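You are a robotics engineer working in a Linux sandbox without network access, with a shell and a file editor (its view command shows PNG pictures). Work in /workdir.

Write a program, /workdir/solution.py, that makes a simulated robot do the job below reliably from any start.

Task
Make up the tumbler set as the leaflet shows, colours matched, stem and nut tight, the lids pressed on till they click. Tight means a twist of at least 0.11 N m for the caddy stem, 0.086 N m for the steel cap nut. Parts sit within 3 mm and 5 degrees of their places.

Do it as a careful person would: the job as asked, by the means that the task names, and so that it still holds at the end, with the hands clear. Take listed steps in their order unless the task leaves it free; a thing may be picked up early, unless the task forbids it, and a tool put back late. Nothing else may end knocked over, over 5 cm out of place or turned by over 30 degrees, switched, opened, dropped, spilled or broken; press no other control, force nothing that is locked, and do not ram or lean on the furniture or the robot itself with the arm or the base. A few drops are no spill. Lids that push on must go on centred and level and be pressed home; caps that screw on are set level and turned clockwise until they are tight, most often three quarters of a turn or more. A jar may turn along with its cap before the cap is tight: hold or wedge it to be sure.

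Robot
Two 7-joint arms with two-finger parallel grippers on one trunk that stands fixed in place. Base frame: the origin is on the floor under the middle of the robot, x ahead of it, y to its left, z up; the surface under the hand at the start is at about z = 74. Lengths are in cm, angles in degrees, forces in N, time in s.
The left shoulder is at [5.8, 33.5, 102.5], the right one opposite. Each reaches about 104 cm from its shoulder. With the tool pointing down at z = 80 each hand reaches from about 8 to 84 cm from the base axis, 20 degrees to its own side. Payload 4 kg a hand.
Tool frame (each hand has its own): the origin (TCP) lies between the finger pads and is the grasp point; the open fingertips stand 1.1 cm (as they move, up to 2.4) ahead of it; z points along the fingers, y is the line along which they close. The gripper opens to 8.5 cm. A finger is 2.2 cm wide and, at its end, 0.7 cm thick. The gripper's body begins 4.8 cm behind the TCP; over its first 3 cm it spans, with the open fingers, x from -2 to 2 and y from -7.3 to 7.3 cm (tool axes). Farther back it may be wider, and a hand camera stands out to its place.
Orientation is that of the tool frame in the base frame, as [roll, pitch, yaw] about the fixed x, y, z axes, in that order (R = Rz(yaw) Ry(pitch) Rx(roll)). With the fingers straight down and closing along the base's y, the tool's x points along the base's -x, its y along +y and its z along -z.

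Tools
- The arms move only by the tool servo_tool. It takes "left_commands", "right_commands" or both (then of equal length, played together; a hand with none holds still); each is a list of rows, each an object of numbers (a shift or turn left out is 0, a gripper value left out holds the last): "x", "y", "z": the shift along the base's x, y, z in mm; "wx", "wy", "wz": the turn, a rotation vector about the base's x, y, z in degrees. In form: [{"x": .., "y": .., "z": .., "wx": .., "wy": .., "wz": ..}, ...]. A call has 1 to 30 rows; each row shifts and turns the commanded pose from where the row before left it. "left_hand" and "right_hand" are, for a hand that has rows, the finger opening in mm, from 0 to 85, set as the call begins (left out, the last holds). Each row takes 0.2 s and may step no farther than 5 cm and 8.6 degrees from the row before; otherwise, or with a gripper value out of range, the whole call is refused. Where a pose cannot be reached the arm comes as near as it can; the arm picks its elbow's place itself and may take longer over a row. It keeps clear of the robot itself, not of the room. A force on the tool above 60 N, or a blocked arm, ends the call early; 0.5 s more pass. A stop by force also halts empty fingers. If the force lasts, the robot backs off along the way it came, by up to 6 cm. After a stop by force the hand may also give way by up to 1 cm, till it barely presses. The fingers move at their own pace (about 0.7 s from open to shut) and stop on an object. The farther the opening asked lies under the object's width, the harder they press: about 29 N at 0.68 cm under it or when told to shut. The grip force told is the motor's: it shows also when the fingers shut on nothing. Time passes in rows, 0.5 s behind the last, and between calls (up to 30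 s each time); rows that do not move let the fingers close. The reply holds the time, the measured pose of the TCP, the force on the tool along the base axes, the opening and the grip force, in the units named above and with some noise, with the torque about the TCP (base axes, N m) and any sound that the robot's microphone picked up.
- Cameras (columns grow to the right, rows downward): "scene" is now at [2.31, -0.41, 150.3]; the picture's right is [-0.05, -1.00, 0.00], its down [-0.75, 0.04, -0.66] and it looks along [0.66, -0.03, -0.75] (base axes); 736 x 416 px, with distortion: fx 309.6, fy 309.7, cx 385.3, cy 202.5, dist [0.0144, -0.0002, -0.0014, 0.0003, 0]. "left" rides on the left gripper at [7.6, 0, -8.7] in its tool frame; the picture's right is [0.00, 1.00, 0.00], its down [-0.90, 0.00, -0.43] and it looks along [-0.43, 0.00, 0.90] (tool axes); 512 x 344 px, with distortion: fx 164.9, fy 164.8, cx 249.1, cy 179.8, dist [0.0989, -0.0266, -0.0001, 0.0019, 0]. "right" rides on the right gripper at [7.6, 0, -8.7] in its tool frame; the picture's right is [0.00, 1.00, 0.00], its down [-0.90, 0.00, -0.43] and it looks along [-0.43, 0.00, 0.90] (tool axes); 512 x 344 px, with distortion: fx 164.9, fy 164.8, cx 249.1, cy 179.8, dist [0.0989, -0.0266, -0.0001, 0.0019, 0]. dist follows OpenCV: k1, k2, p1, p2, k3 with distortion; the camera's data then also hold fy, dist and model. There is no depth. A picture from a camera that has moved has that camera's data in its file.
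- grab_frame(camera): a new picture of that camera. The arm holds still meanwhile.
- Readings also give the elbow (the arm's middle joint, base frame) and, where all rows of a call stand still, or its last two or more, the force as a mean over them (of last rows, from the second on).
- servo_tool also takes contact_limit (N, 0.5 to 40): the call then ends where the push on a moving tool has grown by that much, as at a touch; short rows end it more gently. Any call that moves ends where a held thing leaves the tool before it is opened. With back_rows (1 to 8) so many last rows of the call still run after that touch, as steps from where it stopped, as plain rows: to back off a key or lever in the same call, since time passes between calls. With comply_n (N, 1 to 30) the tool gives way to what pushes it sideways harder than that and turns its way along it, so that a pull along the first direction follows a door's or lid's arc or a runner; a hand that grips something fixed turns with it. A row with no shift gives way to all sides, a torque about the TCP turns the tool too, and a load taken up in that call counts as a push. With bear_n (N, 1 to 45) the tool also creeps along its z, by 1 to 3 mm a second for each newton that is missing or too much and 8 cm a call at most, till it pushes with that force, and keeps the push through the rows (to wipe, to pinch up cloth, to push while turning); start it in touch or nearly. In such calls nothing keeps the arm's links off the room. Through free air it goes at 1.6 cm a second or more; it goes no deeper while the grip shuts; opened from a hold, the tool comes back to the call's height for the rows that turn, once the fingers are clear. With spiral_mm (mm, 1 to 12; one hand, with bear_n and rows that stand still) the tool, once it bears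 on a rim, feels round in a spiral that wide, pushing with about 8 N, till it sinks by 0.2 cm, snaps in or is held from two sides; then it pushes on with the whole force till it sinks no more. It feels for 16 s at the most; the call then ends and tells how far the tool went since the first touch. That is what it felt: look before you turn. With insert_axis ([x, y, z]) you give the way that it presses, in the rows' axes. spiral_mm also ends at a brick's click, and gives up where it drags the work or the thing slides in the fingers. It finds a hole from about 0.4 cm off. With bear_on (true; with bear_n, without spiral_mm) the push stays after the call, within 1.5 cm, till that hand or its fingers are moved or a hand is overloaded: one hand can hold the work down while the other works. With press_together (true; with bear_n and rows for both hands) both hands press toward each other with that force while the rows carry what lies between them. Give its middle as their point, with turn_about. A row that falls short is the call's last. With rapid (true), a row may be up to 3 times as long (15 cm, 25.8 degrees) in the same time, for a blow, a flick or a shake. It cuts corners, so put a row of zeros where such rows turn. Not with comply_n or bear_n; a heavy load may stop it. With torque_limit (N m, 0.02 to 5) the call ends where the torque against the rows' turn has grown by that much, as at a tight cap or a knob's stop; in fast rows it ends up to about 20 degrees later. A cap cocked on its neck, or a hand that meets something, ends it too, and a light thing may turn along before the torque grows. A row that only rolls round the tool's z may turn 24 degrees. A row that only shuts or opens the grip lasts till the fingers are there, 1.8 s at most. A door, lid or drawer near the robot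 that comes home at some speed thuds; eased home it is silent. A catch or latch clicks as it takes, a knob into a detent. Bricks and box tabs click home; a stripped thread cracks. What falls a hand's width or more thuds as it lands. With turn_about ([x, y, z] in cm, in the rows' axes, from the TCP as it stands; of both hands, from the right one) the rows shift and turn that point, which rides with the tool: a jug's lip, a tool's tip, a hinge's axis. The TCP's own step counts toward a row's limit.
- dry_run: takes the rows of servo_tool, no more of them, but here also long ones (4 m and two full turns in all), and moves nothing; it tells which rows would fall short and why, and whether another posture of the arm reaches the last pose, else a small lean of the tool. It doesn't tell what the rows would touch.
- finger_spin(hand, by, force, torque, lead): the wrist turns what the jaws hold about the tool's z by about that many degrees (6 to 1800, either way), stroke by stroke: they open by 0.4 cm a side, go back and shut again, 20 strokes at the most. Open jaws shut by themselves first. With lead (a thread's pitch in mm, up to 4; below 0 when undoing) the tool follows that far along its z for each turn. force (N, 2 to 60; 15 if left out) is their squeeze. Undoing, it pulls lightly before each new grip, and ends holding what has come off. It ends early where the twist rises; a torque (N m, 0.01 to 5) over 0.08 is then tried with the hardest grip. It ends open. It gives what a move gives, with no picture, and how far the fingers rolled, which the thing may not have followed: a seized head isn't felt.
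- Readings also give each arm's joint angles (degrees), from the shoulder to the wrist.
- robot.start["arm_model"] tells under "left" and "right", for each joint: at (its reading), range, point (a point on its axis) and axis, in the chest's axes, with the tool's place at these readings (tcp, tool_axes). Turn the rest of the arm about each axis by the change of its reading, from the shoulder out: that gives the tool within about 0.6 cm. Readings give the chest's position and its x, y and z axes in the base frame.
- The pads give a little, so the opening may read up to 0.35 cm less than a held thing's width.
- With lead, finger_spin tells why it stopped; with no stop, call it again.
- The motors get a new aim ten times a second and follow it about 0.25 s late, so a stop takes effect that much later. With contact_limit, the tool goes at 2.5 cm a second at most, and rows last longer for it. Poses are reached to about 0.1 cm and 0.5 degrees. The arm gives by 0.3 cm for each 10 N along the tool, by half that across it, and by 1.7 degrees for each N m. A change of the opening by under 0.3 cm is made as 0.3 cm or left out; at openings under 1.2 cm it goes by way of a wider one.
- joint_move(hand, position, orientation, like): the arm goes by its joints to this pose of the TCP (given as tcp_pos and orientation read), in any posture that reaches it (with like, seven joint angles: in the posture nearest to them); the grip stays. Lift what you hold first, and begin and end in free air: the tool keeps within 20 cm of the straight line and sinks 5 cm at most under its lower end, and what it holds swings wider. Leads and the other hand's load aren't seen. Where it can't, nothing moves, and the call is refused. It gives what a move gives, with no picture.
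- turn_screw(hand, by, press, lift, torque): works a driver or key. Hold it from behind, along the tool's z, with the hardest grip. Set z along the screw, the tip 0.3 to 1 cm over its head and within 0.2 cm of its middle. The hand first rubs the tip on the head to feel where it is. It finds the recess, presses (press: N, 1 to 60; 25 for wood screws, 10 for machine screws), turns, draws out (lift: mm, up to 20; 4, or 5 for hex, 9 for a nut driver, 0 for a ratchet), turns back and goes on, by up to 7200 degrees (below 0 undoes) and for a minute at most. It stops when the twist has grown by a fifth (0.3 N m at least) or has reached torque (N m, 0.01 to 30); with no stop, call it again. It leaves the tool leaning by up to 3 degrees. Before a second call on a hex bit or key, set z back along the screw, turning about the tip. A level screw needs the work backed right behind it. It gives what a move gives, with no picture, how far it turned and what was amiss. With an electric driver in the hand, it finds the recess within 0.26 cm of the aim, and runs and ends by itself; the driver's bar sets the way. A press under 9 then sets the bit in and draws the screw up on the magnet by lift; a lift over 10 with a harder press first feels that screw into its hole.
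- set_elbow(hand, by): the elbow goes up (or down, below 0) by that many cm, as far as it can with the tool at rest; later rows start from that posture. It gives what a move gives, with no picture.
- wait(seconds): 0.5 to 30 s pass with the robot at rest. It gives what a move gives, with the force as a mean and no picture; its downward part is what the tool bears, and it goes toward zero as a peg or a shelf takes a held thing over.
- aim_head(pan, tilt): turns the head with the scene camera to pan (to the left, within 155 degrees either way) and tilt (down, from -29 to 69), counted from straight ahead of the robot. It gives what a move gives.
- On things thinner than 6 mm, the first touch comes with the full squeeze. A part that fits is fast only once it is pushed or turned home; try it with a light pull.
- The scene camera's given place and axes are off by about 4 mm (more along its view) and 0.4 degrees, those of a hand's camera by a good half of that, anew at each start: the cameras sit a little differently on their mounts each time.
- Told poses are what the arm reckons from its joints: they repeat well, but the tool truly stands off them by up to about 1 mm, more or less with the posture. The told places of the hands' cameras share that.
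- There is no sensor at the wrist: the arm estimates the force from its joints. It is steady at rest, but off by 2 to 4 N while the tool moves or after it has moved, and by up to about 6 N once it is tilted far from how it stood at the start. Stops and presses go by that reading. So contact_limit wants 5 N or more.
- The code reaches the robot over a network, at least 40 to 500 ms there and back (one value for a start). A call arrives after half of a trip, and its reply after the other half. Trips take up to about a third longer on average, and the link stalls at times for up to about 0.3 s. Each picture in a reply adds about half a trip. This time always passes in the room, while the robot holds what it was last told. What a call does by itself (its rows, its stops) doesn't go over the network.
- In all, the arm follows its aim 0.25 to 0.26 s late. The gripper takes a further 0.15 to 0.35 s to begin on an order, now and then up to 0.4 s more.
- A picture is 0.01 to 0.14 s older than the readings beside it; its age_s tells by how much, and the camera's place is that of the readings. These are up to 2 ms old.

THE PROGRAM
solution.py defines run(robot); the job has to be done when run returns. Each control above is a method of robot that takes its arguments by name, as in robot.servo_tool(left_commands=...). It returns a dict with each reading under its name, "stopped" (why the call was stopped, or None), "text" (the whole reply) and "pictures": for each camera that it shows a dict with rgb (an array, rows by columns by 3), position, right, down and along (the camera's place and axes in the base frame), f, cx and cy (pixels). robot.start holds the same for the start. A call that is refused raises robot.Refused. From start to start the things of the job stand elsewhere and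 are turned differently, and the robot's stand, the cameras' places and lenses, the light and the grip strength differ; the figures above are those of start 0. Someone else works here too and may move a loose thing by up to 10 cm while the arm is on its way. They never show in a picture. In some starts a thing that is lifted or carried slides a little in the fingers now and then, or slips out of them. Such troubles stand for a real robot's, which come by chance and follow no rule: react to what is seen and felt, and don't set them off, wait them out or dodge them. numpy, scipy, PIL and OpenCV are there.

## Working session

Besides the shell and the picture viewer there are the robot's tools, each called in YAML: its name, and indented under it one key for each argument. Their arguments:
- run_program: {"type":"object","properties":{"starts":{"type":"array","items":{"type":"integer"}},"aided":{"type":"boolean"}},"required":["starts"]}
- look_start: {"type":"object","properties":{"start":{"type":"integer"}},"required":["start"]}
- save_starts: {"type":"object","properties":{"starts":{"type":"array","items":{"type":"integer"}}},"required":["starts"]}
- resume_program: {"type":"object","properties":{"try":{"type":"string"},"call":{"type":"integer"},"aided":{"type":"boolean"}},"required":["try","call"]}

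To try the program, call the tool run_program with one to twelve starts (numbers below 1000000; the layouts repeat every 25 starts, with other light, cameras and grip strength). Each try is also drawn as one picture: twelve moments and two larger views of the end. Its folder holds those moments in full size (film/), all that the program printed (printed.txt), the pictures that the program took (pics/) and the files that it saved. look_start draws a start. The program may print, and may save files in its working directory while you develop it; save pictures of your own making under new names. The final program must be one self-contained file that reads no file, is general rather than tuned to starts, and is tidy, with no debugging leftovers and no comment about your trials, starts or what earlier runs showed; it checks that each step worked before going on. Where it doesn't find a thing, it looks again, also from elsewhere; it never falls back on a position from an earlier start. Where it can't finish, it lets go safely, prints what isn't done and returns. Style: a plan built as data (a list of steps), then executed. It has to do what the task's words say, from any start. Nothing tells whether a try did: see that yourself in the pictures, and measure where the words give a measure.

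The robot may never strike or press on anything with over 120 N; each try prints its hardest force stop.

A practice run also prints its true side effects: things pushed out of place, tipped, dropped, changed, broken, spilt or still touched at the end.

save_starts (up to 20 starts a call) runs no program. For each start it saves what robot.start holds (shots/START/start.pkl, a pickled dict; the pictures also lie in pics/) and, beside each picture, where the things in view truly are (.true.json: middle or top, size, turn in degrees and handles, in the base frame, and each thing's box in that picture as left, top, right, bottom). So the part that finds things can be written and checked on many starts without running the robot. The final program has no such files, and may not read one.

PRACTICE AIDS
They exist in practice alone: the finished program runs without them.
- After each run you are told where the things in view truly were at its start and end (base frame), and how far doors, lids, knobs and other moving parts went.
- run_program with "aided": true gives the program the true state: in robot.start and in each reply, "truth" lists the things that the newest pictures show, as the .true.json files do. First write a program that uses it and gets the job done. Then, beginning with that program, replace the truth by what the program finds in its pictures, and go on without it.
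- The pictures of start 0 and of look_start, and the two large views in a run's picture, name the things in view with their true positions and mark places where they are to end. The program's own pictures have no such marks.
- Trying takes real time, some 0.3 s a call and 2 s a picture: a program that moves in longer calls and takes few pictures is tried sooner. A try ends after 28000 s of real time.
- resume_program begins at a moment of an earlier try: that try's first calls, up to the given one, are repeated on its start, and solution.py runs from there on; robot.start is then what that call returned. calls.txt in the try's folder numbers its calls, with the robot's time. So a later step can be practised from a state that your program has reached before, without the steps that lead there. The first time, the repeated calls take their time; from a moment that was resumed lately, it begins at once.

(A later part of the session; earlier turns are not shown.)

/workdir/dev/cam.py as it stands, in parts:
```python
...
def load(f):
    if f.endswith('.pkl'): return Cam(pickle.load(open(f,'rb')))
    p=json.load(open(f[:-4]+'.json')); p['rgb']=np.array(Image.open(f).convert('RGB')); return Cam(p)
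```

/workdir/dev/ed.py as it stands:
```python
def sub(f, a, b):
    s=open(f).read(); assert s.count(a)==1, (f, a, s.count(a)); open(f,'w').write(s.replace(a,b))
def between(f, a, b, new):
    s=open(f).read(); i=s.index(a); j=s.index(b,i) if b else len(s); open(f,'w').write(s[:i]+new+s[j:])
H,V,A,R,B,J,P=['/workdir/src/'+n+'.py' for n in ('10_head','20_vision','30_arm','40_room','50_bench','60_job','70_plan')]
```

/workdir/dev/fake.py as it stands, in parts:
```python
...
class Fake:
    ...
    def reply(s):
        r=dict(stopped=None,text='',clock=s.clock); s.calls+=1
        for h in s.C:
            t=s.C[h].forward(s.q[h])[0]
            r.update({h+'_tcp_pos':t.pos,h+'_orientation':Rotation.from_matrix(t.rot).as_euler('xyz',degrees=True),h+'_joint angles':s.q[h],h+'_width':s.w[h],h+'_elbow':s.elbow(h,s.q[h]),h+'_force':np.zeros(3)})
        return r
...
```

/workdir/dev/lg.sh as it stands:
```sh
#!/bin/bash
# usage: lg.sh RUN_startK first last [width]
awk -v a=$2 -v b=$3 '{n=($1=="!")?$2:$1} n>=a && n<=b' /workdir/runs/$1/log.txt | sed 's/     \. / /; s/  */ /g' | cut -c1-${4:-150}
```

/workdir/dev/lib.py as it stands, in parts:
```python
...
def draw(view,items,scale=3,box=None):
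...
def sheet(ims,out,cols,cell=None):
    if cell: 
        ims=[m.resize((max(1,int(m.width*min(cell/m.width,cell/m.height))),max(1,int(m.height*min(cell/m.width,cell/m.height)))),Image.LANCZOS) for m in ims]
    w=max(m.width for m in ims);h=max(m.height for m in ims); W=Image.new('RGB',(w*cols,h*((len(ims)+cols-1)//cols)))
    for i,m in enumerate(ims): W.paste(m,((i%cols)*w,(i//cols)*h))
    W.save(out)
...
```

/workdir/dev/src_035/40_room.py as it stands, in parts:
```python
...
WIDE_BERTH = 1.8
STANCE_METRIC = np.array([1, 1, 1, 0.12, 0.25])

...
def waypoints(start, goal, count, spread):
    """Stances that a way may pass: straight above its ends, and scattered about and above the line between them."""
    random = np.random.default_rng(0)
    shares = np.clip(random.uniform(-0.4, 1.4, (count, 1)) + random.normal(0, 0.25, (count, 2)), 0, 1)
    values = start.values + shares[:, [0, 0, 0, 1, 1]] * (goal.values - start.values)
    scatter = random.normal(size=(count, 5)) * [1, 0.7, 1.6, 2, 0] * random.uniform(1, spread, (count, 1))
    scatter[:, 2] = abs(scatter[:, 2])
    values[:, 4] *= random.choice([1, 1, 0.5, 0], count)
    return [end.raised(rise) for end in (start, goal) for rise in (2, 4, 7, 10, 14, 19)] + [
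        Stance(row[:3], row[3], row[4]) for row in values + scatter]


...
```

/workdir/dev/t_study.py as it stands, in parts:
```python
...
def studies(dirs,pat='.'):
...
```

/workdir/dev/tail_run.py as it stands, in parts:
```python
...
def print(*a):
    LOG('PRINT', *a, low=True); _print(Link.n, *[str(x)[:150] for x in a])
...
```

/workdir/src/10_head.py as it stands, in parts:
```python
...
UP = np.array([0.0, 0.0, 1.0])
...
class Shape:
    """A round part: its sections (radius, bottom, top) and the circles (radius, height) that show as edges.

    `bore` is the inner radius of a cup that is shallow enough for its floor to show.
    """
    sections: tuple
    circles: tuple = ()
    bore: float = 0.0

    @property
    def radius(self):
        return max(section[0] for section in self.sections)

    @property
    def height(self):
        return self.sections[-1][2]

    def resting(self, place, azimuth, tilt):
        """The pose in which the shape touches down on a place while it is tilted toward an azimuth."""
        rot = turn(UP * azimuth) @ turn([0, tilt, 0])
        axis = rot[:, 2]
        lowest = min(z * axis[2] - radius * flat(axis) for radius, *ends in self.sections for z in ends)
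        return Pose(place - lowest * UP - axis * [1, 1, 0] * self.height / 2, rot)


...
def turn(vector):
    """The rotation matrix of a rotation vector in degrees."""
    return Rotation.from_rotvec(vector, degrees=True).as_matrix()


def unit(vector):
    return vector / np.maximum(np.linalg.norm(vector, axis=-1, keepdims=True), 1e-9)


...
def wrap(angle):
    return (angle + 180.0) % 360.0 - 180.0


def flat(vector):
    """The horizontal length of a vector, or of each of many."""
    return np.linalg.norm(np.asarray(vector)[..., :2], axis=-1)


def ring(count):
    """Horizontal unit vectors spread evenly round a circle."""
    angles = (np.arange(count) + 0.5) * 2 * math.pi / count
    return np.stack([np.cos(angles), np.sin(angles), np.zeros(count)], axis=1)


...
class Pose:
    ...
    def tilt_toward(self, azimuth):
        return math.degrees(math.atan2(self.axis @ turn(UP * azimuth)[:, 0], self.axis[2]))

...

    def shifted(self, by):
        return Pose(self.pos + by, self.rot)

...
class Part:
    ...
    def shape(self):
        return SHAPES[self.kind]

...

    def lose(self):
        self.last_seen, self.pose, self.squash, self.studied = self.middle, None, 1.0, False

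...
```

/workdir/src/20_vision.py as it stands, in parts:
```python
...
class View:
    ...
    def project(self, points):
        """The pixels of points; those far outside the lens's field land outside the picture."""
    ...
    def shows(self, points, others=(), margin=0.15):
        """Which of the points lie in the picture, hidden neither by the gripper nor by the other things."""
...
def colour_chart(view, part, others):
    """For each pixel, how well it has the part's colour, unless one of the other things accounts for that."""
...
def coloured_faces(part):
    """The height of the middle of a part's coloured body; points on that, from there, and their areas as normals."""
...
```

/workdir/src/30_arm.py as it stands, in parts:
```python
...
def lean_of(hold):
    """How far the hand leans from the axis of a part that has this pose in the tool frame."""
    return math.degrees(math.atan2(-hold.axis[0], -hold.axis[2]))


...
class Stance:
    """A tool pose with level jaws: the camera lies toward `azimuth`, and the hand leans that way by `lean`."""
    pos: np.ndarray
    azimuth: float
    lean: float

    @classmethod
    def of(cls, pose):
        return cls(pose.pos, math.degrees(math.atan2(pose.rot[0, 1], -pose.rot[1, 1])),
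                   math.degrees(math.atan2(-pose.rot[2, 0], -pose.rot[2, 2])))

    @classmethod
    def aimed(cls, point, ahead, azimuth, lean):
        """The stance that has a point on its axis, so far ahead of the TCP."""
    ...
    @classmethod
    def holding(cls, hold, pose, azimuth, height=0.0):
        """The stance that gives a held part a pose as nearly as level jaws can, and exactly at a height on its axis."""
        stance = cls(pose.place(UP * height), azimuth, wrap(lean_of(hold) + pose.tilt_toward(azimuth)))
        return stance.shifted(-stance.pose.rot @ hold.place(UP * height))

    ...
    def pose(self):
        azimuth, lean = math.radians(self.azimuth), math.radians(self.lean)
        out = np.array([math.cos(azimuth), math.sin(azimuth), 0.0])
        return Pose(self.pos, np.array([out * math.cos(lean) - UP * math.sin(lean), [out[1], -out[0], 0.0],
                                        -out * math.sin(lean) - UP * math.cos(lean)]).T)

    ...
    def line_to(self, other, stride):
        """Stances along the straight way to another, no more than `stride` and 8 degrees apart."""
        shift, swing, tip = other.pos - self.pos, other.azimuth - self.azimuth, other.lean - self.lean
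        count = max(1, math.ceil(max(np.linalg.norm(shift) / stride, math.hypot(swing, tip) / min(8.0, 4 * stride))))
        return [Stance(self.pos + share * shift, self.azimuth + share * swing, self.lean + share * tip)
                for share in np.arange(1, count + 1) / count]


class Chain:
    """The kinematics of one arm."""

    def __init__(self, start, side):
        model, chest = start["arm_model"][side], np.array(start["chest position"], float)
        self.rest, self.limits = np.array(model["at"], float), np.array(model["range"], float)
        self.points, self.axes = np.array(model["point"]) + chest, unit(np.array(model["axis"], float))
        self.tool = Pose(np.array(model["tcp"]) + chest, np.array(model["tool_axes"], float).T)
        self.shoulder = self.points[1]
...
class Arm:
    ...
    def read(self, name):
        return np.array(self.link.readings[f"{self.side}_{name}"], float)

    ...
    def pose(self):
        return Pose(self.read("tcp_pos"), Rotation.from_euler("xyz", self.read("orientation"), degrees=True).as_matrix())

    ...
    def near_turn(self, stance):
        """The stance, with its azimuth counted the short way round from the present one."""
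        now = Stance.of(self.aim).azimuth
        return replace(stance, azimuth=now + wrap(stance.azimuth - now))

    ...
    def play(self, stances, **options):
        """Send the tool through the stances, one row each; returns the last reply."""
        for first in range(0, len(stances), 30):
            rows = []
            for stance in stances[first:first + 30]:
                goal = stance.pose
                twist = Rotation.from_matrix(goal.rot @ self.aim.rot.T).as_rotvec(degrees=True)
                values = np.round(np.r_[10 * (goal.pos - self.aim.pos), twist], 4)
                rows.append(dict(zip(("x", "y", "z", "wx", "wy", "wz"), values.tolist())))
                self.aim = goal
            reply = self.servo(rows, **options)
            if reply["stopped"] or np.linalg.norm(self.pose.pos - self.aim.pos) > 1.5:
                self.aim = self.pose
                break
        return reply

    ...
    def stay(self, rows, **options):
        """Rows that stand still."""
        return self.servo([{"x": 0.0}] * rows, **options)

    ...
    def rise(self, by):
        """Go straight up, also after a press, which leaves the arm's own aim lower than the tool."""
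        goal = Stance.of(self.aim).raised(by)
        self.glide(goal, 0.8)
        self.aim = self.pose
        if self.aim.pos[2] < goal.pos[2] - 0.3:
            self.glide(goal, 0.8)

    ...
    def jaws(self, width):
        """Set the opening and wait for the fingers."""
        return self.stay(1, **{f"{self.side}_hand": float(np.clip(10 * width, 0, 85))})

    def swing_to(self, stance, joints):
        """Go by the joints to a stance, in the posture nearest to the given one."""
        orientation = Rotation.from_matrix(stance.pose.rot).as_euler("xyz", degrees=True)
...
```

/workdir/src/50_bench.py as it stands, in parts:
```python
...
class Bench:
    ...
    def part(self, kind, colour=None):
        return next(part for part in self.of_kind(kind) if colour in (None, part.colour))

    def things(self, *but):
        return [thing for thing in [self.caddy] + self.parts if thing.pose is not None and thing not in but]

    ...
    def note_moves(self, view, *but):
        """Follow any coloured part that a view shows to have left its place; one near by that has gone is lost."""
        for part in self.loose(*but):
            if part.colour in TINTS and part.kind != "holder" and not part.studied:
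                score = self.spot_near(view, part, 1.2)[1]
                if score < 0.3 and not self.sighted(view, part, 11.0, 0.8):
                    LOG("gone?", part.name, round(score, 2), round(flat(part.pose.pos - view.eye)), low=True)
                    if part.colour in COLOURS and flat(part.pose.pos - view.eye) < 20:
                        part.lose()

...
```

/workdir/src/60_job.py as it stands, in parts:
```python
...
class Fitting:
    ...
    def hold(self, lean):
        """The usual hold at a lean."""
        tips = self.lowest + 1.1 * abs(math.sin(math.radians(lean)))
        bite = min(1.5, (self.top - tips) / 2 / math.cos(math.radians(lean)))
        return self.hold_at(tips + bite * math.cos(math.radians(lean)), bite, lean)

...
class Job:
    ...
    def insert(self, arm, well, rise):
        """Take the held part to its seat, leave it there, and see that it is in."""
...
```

```bash
cd /workdir && export OMP_NUM_THREADS=1 && cat > dev/t_ends2.py <<'EOF'
import sys; sys.path.insert(0,'/workdir/dev')
from t_study import *
import pickle
fits={n:Pose(p,r) for n,p,r in pickle.load(open('/tmp/fits036.pkl','rb'))}
ims=[]
for name,views,b,p,place,tr in studies(sorted(glob.glob('runs/036_start*')),sys.argv[1]):
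    p.pose=fits[name]
    for v in views:
        c=v.project(p.middle); r=8+v.focal[0]*max(p.shape.height,5)*.6/np.linalg.norm(v.eye-p.middle)
        im=draw(v,[],4,(c[0]-r,c[1]-r,c[0]+r,c[1]+r)); ImageDraw.Draw(im).text((2,2),name[-22:]); ims.append(im)
sheet(ims,'/tmp/a.png',6,cell=240)
EOF
python dev/t_ends2.py '12:328|12:448|7:555|9:459|9:619|9:148|7:172|7:489'
```

```text
(no output)
```

View /tmp/a.png

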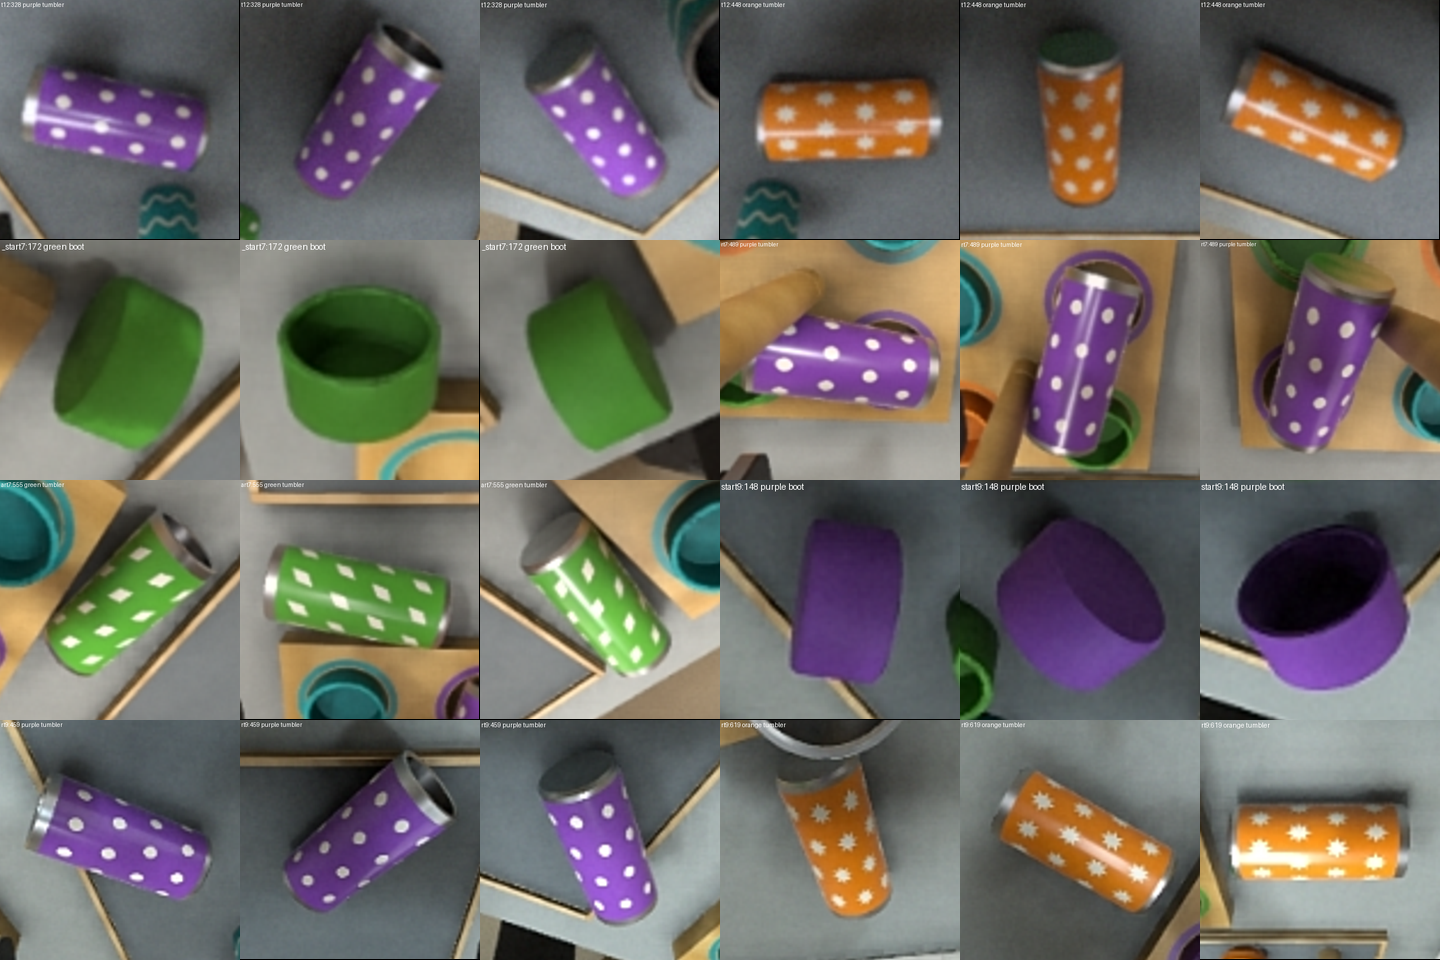

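```bash
cd /workdir && export OMP_NUM_THREADS=1 && cat > dev/t_ends3.py <<'EOF'
import sys; sys.path.insert(0,'/workdir/dev')
from t_study import *
import pickle
fits={n:Pose(p,r) for n,p,r in pickle.load(open('/tmp/fits036.pkl','rb'))}
for name,views,b,p,place,tr in studies(sorted(glob.glob('runs/036_start*')),'.'):
    p.pose=fits[name]; s=''; R=p.shape.radius
    for end,sg in ((p.shape.height,1),(0,-1)):
        s+=' | '+('M' if sg>0 else 'F')
        for v in views:
            c=p.pose.place(UP*end); cs=sg*unit(v.eye-c)@p.pose.axis
            if cs>0.25:
                inner=p.pose.place(UP*end+np.concatenate([ring(16)*r*R for r in (.2,.4,.55,.7)])); rim=p.pose.place(UP*end+ring(32)*(R-.2))
                sh=v.shows(inner,b.things(p)); sr=v.shows(rim,b.things(p))
                if sh.mean()>.5:
                    val=v.read(v.hsv[...,2],inner[sh]); r=v.read(v.hsv[...,2],rim[sr])
                    s+=f' {cs:.1f}:{np.percentile(val,12)/np.median(r):.2f}'
    print(name[-22:],round(p.pose.tilt),tr and tr.get('tilt'),s,flush=True)
EOF
python dev/t_ends3.py; python dev/t_study.py '9:148' runs/036_start9 -v
```

```text
start1:106 purple boot 12 12  | M 0.8:0.23 1.0:0.22 0.6:0.30 | F
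_start1:163 green boot 46 45  | M 0.8:0.28 0.5:0.27 | F
_start1:197 green boot 0 0  | M 0.8:0.30 0.7:0.29 0.7:0.23 | F
start1:256 orange boot 9 9  | M 0.7:0.61 1.0:0.38 0.6:0.44 | F
6_start1:329 teal boot 0 0  | M 0.7:0.31 0.8:0.24 0.9:0.21 | F
tart12:106 purple boot 2 0  | M 0.9:0.25 1.0:0.42 0.7:0.30 | F
start12:148 green boot 0 0  | M 0.7:0.31 1.0:0.41 0.7:0.24 | F
tart12:209 orange boot 8 9  | M 0.7:0.56 1.0:0.39 0.6:0.44 | F
_start12:271 teal boot 0 0  | M 0.8:0.32 0.9:0.35 1.0:0.22 | F
t12:328 purple tumbler 89 90  | M 0.3:0.27 | F 0.4:0.79
rt12:389 green tumbler 1 0  | M 0.3:0.17 0.8:0.09 0.6:0.07 | F
t12:448 orange tumbler 90 90  | M 0.4:0.84 | F
tart7:72 green tumbler 1 0  | M 0.7:0.10 0.6:0.03 0.5:0.07 | F
start7:120 purple boot 9 9  | M 0.9:0.31 0.6:0.32 0.8:0.26 | F
_start7:172 green boot 89 90  | M 0.6:0.33 | F 0.3:0.68
start7:257 orange boot 1 0  | M 0.7:0.46 0.7:0.42 0.9:0.37 | F
6_start7:318 teal boot 21 21  | M 0.6:0.40 1.0:0.48 0.4:0.40 | F
rt7:378 purple tumbler 85 91  | M | F
rt7:434 purple tumbler 136 180  | M | F 0.9:0.78 0.8:0.87 0.8:0.82
rt7:451 purple tumbler 1 180  | M 0.6:0.88 0.6:0.82 0.5:1.17 | F
rt7:489 purple tumbler 112 107  | M | F 0.3:0.77
rt7:524 purple tumbler 154 106  | M | F 0.8:0.67 0.8:0.92 1.0:0.81
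art7:555 green tumbler 92 90  | M | F 0.4:0.69
start9:109 purple boot 165 165  | M | F 0.8:0.98 0.8:1.12 0.5:1.04
start9:148 purple boot 88 90  | M 0.5:0.90 | F 0.6:0.15
start9:206 purple boot 173 180  | M | F 0.6:0.94 1.0:1.04 0.5:0.95
start9:241 purple boot 0 0  | M 0.7:0.38 1.0:0.52 0.7:0.33 | F
_start9:300 green boot 0 0  | M 0.7:0.26 0.7:0.42 0.7:0.24 | F
start9:354 orange boot 11 11  | M 0.7:0.43 0.6:0.48 0.8:0.40 | F
6_start9:403 teal boot 24 25  | M 0.6:0.36 0.9:0.35 0.9:0.23 | F
rt9:459 purple tumbler 87 87  | M | F 0.4:0.83
art9:543 green tumbler 33 32  | M 0.8:0.12 0.3:0.19 | F
rt9:619 orange tumbler 90 90  | M | F
   any [55.17 18.32 77.21] [-0.64 -0.77  0.03] 0.62 404
   any [55.05 18.18 77.2 ] [0.63 0.77 0.07] 0.57 330
   any [55.17 18.33 77.2 ] [-0.64 -0.77  0.04] 0.64 403
   any [55.1  18.22 77.24] [ 0.65  0.76 -0.03] 0.65 329
   any [55.17 18.32 77.21] [-0.63 -0.77  0.03] 0.62 403
   any [55.12 18.27 77.21] [ 0.65  0.76 -0.  ] 0.59 331
   any [55.41 18.51 77.46] [0.14 0.15 0.98] 0.28 520
036_start9:148 purple boot err [0.07 0.03 0.1 ] axis [-0.64 -0.77  0.04] 88 90 0.64 403
```

```bash
cd /workdir && grep -n "PRINT" runs/036_start*/log.txt | cut -c1-190 | sed 's/runs\/036_//; s/\/log.txt:[0-9]*:!//' | uniq -f3 | head -40
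```

```text
start1 180 374 PRINT put the far right boot in: the green boot slipped out of the fingers
start1 347 715 PRINT put the near left boot in: the teal boot slipped out of the fingers
start1 371 752 PRINT put the near left boot in: servo_tool was refused: row 1 steps farther than a row can; nothing moved
start1 373 755 PRINT put the near left boot in: the left hand did not get through: out of reach
start1 379 761 PRINT put the near left boot in: the left hand does not get to its place
start1 407 805 PRINT put the near left boot in: servo_tool was refused: row 1 steps farther than a row can; nothing moved
start1 409 808 PRINT put the near left boot in: the left hand did not get through: out of reach
start1 409 808 PRINT FAILED put the near left boot in
start12 474 928 PRINT put the near right tumbler in: the right hand finds no free way
start12 476 930 PRINT FAILED put the near right tumbler in
start12 476 930 PRINT put the near left tumbler in: the right hand finds no free way
start12 476 930 PRINT FAILED put the near left tumbler in
start7 400 804 PRINT put the far left tumbler in: the right hand does not get to its place
start7 476 949 PRINT put the far left tumbler in: the purple tumbler is not in its seat
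start7 503 1018 PRINT put the far left tumbler in: the jaws missed the purple tumbler
start7 524 1060 PRINT put the far left tumbler in: neither hand can take the purple tumbler
start7 524 1060 PRINT FAILED put the far left tumbler in
start7 555 1131 PRINT put the far right tumbler in: neither hand can take the green tumbler
start7 555 1131 PRINT FAILED put the far right tumbler in
start9 165 316 PRINT put the far left boot in: the caddy is not where it was
start9 619 1261 PRINT put the near right tumbler in: neither hand can take the orange tumbler
start9 619 1261 PRINT FAILED put the near right tumbler in
start9 641 1341 PRINT put the near left tumbler in: the left hand finds no free way
start9 641 1341 PRINT FAILED put the near left tumbler in
```

```bash
cd /workdir && bash dev/lg.sh 036_start1 362 380 260; bash dev/lg.sh 036_start7 394 400 200; python - <<'EOF'
import pickle
s=pickle.load(open('/workdir/shots/0/start.pkl','rb')); print(s['arm_model']['left']['range'], s['arm_model']['right']['range'])
EOF
```

```text
 362 740 set_e l {'by': 4.341740517811772} [57.99, 13.6, 87.37] F [2.1, -0.3, 0.2] w 8.49 0.0 
 363 742 servo l [58.3, 11.75, 83.19] F [0.8, -1.4, 0.2] w 8.49 0.1 
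 364 744 servo l [58.3, 11.75, 83.21] F [0.5, -1.6, 0.2] w 8.49 0.0 
 365 744 route left [[58, 12, 83, -45, 15], [59, 14, 83, 30, 15]]
 366 746 servo l [58.55, 13.24, 83.23] F [2.1, -1.1, 1.0] w 8.49 0.1 
 367 748 set_e l {'by': 3.2685825677567806} [58.51, 13.2, 83.26] F [2.5, -1.2, 0.4] w 8.49 0.1 
 368 749 servo l [58.58, 13.74, 83.27] F [2.3, -1.9, -0.4] w 8.49 0.0 
! 369 750 set_e l {'by': 10.285047072603788} [58.57, 13.75, 83.25] F [2.0, -1.9, 0.4] w 8.49 0.0 left hand out of reach, approached as far as the arm can: row 1
! 370 751 servo l [58.51, 13.95, 83.19] F [2.1, -0.9, 0.7] w 8.49 0.0 left hand out of reach, approached as far as the arm can: row 1 (row 1: joint 6, 7 at its end (1 is at the shoulder); short by 0.2 cm and 6.0 degrees)
! 371 752 set_e l {'by': 14.667696650422258} [58.52, 13.92, 83.22] F [1.9, -0.9, 1.0] w 8.49 0.0 left hand out of reach, approached as far as the arm can: row 1
! 371 752 PRINT put the near left boot in: servo_tool was refused: row 1 steps farther than a row can; nothing moved
 371 752 route left [[59, 14, 83, 17, 15], [59, 14, 90, 17, 15]]
! 372 754 set_e l {'by': 13.988340189972405} [58.51, 13.94, 83.19] F [1.8, -0.8, 1.1] w 8.49 0.0 left hand out of reach, approached as far as the arm can: row 1
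! 373 755 servo l [58.3, 14.02, 86.62] F [2.4, -1.4, 0.6] w 8.49 0.0 left hand out of reach, approached as far as the arm can: row 2 (row 2: joint 6, 7 at its end (1 is at the shoulder); short by 3.4 cm and 0.0 degrees)
! 373 755 PRINT put the near left boot in: the left hand did not get through: out of reach
 373 755 route left [[58, 14, 87, 17, 15], [58, 14, 90, 17, 15]]
! 374 756 set_e l {'by': 13.544033468508161} [58.3, 14.02, 86.58] F [2.5, -1.3, 0.6] w 8.49 0.0 left hand out of reach, approached as far as the arm can: row 1
! 375 757 servo l [58.15, 14.17, 88.81] F [1.9, -0.6, 1.7] w 8.49 0.0 left hand out of reach, approached as far as the arm can: row 1 (row 1: joint 6, 7 at its end (1 is at the shoulder); short by 1.2 cm and 1.0 degrees)
! 376 758 set_e l {'by': 12.316163496582575} [58.17, 14.19, 88.8] F [2.1, -0.5, 1.7] w 8.49 0.0 left hand out of reach, approached as far as the arm can: row 1
! 377 759 servo l [58.16, 14.29, 89.15] F [2.4, -0.9, 0.3] w 8.49 0.1 left hand out of reach, approached as far as the arm can: row 1 (row 1: joint 6, 7 at its end (1 is at the shoulder); short by 1.0 cm and 1.0 degrees)
! 378 760 servo l [58.07, 14.27, 89.33] F [2.8, -0.4, -0.9] w 8.49 0.0 left hand out of reach, approached as far as the arm can: row 1 (row 1: joint 6, 7 at its end (1 is at the shoulder); short by 0.7 cm and 1.0 degrees)
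! 379 761 servo l [58.06, 14.25, 89.42] F [3.8, -0.9, -0.1] w 8.49 0.1 left hand out of reach, approached as far as the arm can: row 1 (row 1: joint 6, 7 at its end (1 is at the shoulder); short by 0.6 cm and 1.0 degrees)
! 379 761 PRINT put the near left boot in: the left hand does not get to its place
 379 761 route left [[58, 14, 89, 16, 14], [59, 13, 92, 10, 14], [63, 7, 100, -165, 12]]
! 380 762 set_e l {'by': 12.32485676842397} [58.06, 14.26, 89.42] F [3.7, -0.8, -0.1] w 8.49 0.1 left hand out of reach, approached as far as the arm can: row 1
 394 796 servo r [53.13, 10.68, 82.74] F [2.9, -3.5, -0.3] w 4.12 29.5 
 395 798 set_e r {'by': -5.763133007308269} [52.97, 10.7, 82.77] F [1.5, -3.0, 0.7] w 4.12 29.4 
 396 799 servo r [53.05, 10.7, 82.77] F [0.2, -2.6, 3.4] w 4.12 29.5 
 397 799 load purple tumbler 0.53 53 [ 0.08 -0.02 -0.03] 10.58
 397 799 far 0.56 50 [ 0.14 -0.01 0.3 ] 10.74
! 397 799 put down purple tumbler [54. 10.32 74.6 ] -11 [ 53.09 10.66 81.1 160. 59.61]
 398 801 servo r [53.22, 10.66, 82.74] F [-1.4, -3.9, 11.2] w 4.12 29.6 
 399 802 servo r [53.27, 10.64, 82.67] F [0.5, -4.3, 20.3] w 4.12 29.5 
 400 804 servo r [52.78, 10.85, 81.22] F [-1.0, -2.0, 11.6] w 4.12 28.8 
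! 400 804 PRINT put the far left tumbler in: the right hand does not get to its place
[[-175.0, 175.0], [-126.0, 126.0], [-175.0, 175.0], [2.0, 145.0], [-175.0, 175.0], [-117.0, 117.0], [-175.0, 175.0]] [[-175.0, 175.0], [-126.0, 126.0], [-175.0, 175.0], [2.0, 145.0], [-175.0, 175.0], [-117.0, 117.0], [-175.0, 175.0]]
```

```bash
cd /workdir && cp -r src dev/src_036 && cat > /tmp/p1.py <<'EOF'
import sys; sys.path.insert(0,'/workdir/dev')
from ed import *
# --- bank
sub(A,'''    """A tool pose with level jaws: the camera lies toward `azimuth`, and the hand leans that way by `lean`."""
    pos: np.ndarray
    azimuth: float
    lean: float
''','''    """A tool pose: the camera lies toward `azimuth`, the hand leans that way by `lean`, and sideways by `bank`."""
    pos: np.ndarray
    azimuth: float
    lean: float
    bank: float = 0.0
''')
sub(A,'''        return cls(pose.pos, math.degrees(math.atan2(pose.rot[0, 1], -pose.rot[1, 1])),
                   math.degrees(math.atan2(-pose.rot[2, 0], -pose.rot[2, 2])))
''','''        jaws, rise = pose.rot[:, 1], pose.rot[2]
        return cls(pose.pos, *np.degrees(np.arctan2([jaws[0], -rise[0], -jaws[2]], [-jaws[1], -rise[2], flat(jaws)])))
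''')
between(A,'''    def holding(cls''','''    def shifted(self, by):''','''    def holding(cls, hold, pose, azimuth):
        """The stance that puts a held part's foot on a pose, with its axis as nearly so as level jaws can."""
        stance = cls(pose.pos, azimuth, wrap(lean_of(hold) + pose.tilt_toward(azimuth)))
        return stance.shifted(-stance.pose.rot @ hold.pos)

    @property
    def pose(self):
        angles = np.radians([self.azimuth, self.lean, self.bank])
        (cos_a, cos_l, cos_b), (sin_a, sin_l, sin_b) = np.cos(angles), np.sin(angles)
        out, side = np.array([cos_a, sin_a, 0.0]), np.array([sin_a, -cos_a, 0.0])
        up, jaws = UP * cos_b + side * sin_b, side * cos_b - UP * sin_b
        return Pose(self.pos, np.array([out * cos_l - up * sin_l, jaws, -out * sin_l - up * cos_l]).T)

    @property
    def values(self):
        return np.r_[self.pos, self.azimuth, self.lean, self.bank]

''')
between(A,'''        shift, swing, tip = other.pos''','''class Chain''','''        start, change = self.values, other.values - self.values
        count = math.ceil(max(np.linalg.norm(change[:3]) / stride, np.linalg.norm(change[3:]) / min(8, 4 * stride), 1))
        return [Stance(row[:3], *row[3:]) for row in np.linspace(start, start + change, count + 1)[1:]]


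''')
sub(A,'''        """Send the tool through the stances, one row each; returns the last reply."""
''','''        """Send the tool through the stances, one row each; returns the last reply."""
        stances = Stance.of(self.aim).line_to(self.near_turn(stances[0]), 4.0) + stances[1:]
''')
sub(A,'''        """Set the opening and wait for the fingers."""
        return self.stay(1, **{f"{self.side}_hand": float(np.clip(10 * width, 0, 85))})
''','''        """Set the opening and wait for the fingers."""
        for _ in range(2):
            if not self.stay(1, **{f"{self.side}_hand": float(np.clip(10 * width, 0, 85))})["stopped"]:
                break
''')
sub(R,'np.array([1, 1, 1, 0.12, 0.25])','np.array([1, 1, 1, 0.12, 0.25, 0.25])')
sub(R,'shares[:, [0, 0, 0, 1, 1]]','shares[:, [0, 0, 0, 1, 1, 1]]')
sub(R,'random.normal(size=(count, 5)) * [1, 0.7, 1.6, 2, 0]','random.normal(size=(count, 6)) * [1, 0.7, 1.6, 2, 0, 0]')
sub(R,'values[:, 4] *= random.choice([1, 1, 0.5, 0], count)','values[:, 4:] *= random.choice([1, 1, 0.5, 0], (count, 1))')
sub(R,'Stance(row[:3], row[3], row[4])','Stance(row[:3], *row[3:])')
sub(B,'if score < 0.3 and not','if score < 0.2 and not')
# --- vision: which end is open
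open(V,'a').write('''

def end_facing(view, part):
    """The end of a part that a view looks at (1 for its top, -1 for its foot), its middle, and how squarely it does."""
    end = 1 if (view.eye - part.middle) @ part.pose.axis > 0 else -1
    middle = part.middle + end * part.pose.axis * part.shape.height / 2
    return end, middle, end * unit(view.eye - middle) @ part.pose.axis


def top_is_open(views, part, others):
    """The evidence that a cup's mouth is where its pose has it: a mouth is darker than its rim, a bottom is not."""
    evidence, radius = 0.0, part.shape.radius
    inside = np.concatenate([ring(16) * share * radius for share in (0.2, 0.4, 0.55, 0.7)])
    for view in views:
        end, middle, squarely = end_facing(view, part)
        hollow, rim = (middle + points @ part.pose.rot.T for points in (inside, ring(32) * (radius - 0.2)))
        hollow, rim = (view.read(view.hsv[..., 2], points)[view.shows(points, others)] for points in (hollow, rim))
        if squarely > 0.25 and len(hollow) > 32 and len(rim) > 12:
            evidence += end * squarely ** 2 * np.clip(0.62 - np.percentile(hollow, 12) / np.median(rim), -0.3, 0.3)
    return evidence


def colour_share(view, part, others):
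    """How much of the part's body, as far as that would show, has its colour; NaN if next to nothing would show."""
    height, points, areas = coloured_faces(part)
    points = part.pose.place(points + UP * height)
    weights = np.maximum(np.sum(areas @ part.pose.rot.T * unit(view.eye - points), axis=1), 0) * view.shows(points, others)
    if weights.sum() < 0.8:
        return math.nan
    return np.average(view.read(colour_chart(view, part, []), points), weights=weights)
''')
sub(H,'''    def lose(self):''','''    @property
    def flipped(self):
        """Its pose, end for end."""
        return self.pose @ Pose(UP * self.shape.height, turn([180, 0, 0]))

    def lose(self):''')
EOF
python /tmp/p1.py && grep -n "Stance.holding" src/*.py dev/e_drop.py dev/t_plan.py dev/fake.py | cut -c1-170; cat dev/t_plan.py dev/fake.py
```

```text
src/60_job.py:335:        stances = [Stance.holding(hold, pose, bearing + swing, -hold.pos @ hold.axis) for swing in range(0, 360, 10)
src/60_job.py:341:        stances = [Stance.holding(hold, part.shape.resting(place, azimuth, tilt), azimuth) for azimuth in range(0, 360, 10)]
src/60_job.py:426:        stance = Stance.holding(hold, part.pose, azimuth, -hold.pos @ hold.axis)
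src/60_job.py:524:        stance = Stance.holding(arm.hold, part.shape.resting(spot, azimuth, tilt), azimuth)
src/60_job.py:578:        seated = Stance.holding(arm.hold, Pose(self.seat(part.kind, well) + turn(UP * azimuth)[:, :2] @ miss), azimuth)
src/60_job.py:648:            return Stance.holding(fitting.hold(0), Pose(foot), arm.stance.azimuth)
src/60_job.py:695:        stances = [Stance.holding(fitting.hold(0), Pose(part.pose.pos), azimuth) for azimuth in range(0, 360, 30)]
dev/e_drop.py:21:        stances = [Stance.holding(arm.hold, part.shape.resting(place, az, tilt), az).raised(height) for az in rnd.permutation(np.arange(0, 360, 15))]
import sys; sys.path.insert(0,'/workdir/dev')
from fake import *
import lib
def look(arm):
    if arm.load: arm.load.pose=arm.pose@arm.hold
Arm.look=look
class J(Job):
    def check_caddy(s,arm): pass
    def sight_before_taking(s,arm,part): s.f.gripw=FITTINGS[part.kind].diameter; return True
    def measure_load(s,*a,**k): pass
    def measure_fitted(s,*a): return True
    def let_go(s,arm,foot):
        p=arm.load; s.log+=f' {p.colour[0]}{p.kind[0]}:{arm.side[0]}{arm.stance.lean:.0f}/{arm.stance.azimuth%360:.0f}'; Job.let_go(s,arm,foot)
    def put_down(s,*a): s.log+=' *'; Job.put_down(s,*a)
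Bench.caddy_sighted=lambda *a:True
st=Fake.servo_tool
def servo(s,**k):
    if k.get('contact_limit')==5:
        for h in s.C:
            if h+'_commands' in k: k[h+'_commands']=k[h+'_commands'][:-3]
    for h in s.C:
        if k.get(h+'_hand')==0: k[h+'_hand']=10*s.gripw
    r=st(s,**k); r['text']='snap'; r.update({h+'_grasp_force':0 for h in s.C}); return r
Fake.servo_tool=servo
import copy; rt=Room.route; T=[]; ALL=[]
def route(*a):
    t=time.process_time(); r=rt(*a); T.append((round(time.process_time()-t,1),r and len(r))); ALL.append(copy.deepcopy((a,r))); return r
Room.route=route
for n in map(int,[a for a in sys.argv[1:] if a!='-v']):
    VERBOSE[0]='-v' in sys.argv; T.clear()
    t0=time.time(); f=Fake(n); f.scene=pic(f'/workdir/runs/005_start{n}/x_scene.pkl'); job=J(f); job.f=f; job.log=''; job.survey(); b=job.bench
    b.part('nut').pose=spot(handview(f'/workdir/runs/005_start{n}/x_r0.pkl'),b.part('nut'),list(b.trays.values()),b.things())[0]
    try:
        for arm in job.arms[::-1]:
            inward = unit((arm.chain.shoulder - b.caddy.pose.pos) * [1, 1, 0])
            for height, swing, lean in CALIBRATION_VIEWS:
                job.go(arm, [Stance(b.caddy.pose.pos + back * inward + UP * height, 180 + arm.chain.outward * swing, lean) for back in (2, 5, 8, 11)])
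            if arm.side=='right': job.draw_caddy_near(arm)
        for step in make_plan()[1:]:
            if step.action is Job.screw_down: continue
            try: step.action(job,*step.arguments)
            except Trouble as e:
                job.log+=f' [{step.aim}: {e}]'
                if step.action is Job.fit:
                    part=job.part_for(step.arguments[0],(step.arguments+(None,))[1]); part.pose=Pose(job.seat(part.kind,(step.arguments+(None,))[1])); b.caddy.parts.append(part)
                for a in job.arms: a.load=None
    except Trouble as e: job.log+=f' [{e}]'
    print(n,job.log,f'calls {f.calls} clock {f.clock:.0f} cpu {time.time()-t0:.0f} routes {len(T)} {sum(t for t,_ in T):.0f}s', 'failed',sum(not t[1] for t in T),flush=True); dump(ALL,f'/tmp/routes{n}.pkl'); ALL.clear()
"""Kinematic stand-in for planner tests (dev only)."""
import sys; sys.path.insert(0,'/workdir/dev')
from lib import *
class Refused(Exception): pass
class Fake:
    Refused=Refused
    def __init__(s,n):
        s.start=pickle.load(open(f'/workdir/shots/{n}/start.pkl','rb')); s.clock=0; s.calls=0
        s.C={h:Chain(s.start,h) for h in ('left','right')}; s.q={h:np.array(s.start[h+'_joint angles']) for h in s.C}
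        s.aim={h:s.C[h].forward(s.q[h])[0] for h in s.C}; s.w={h:8.5 for h in s.C}
    def elbow(s,h,q):
        C=s.C[h]; link=Pose(np.zeros(3))
        for p,r in list(zip(C.points,turn(C.axes*(q-C.rest)[:,None])))[:3]: link=link@Pose(p-r@p,r)
        return link.place(C.points[3])
    def reply(s):
        r=dict(stopped=None,text='',clock=s.clock); s.calls+=1
        for h in s.C:
            t=s.C[h].forward(s.q[h])[0]
            r.update({h+'_tcp_pos':t.pos,h+'_orientation':Rotation.from_matrix(t.rot).as_euler('xyz',degrees=True),h+'_joint angles':s.q[h],h+'_width':s.w[h],h+'_elbow':s.elbow(h,s.q[h]),h+'_force':np.zeros(3)})
        return r
    def ik(s,h,g):
        C=s.C[h]; q=s.q[h]
        for _ in range(3):
            t,_,J=C.forward(q); m=np.r_[(g.pos-t.pos)/100,Rotation.from_matrix(g.rot@t.rot.T).as_rotvec()]
            q=q+np.degrees(J.T@np.linalg.solve(J@J.T+1e-5*np.eye(6),m))
        if np.any(q<C.limits[:,0]-.5) or np.any(q>C.limits[:,1]+.5): s.bad=getattr(s,'bad',0)+1; s.bad==1 and print('   FAKE: limit',h,q.round())
        s.q[h]=q
    def servo_tool(s,**k):
        for h in s.C:
            if h+'_hand' in k: s.w[h]=k[h+'_hand']/10
            for r in k.get(h+'_commands',[]):
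                d=np.array([r.get(a,0) for a in 'xyz'])/10; w=np.array([r.get('w'+a,0) for a in 'xyz'])
                if np.linalg.norm(d)>5 or np.linalg.norm(w)>8.6: raise Refused(f'row too long {d} {w}')
                s.aim[h]=Pose(s.aim[h].pos+d,turn(w)@s.aim[h].rot); s.clock+=.2
                if d.any() or w.any(): s.ik(h,s.aim[h])
        s.clock+=.9; return s.reply()
    def set_elbow(s,hand,by):
        C=s.C[hand]; goal=s.elbow(hand,s.q[hand])[2]+by
        for _ in range(80):
            q=s.q[hand]; n=np.linalg.svd(C.forward(q)[2])[2][-1]*2; z=s.elbow(hand,q)[2]
            c=min((q+n,q-n),key=lambda x:abs(s.elbow(hand,x)[2]-goal))
            if abs(s.elbow(hand,c)[2]-goal)>=abs(z-goal) or np.any(c<C.limits[:,0]) or np.any(c>C.limits[:,1]): break
            s.q[hand]=c; s.ik(hand,s.aim[hand])
        s.clock+=2; return s.reply()
    def grab_frame(s,camera): return dict(pictures={camera:s.scene})
    def joint_move(s,hand,position,orientation,like):
        s.q[hand]=np.array(like,float); s.aim[hand]=Pose(np.array(position),Rotation.from_euler('xyz',orientation,degrees=True).as_matrix()); s.ik(hand,s.aim[hand]); s.ik(hand,s.aim[hand]); return s.reply()
```

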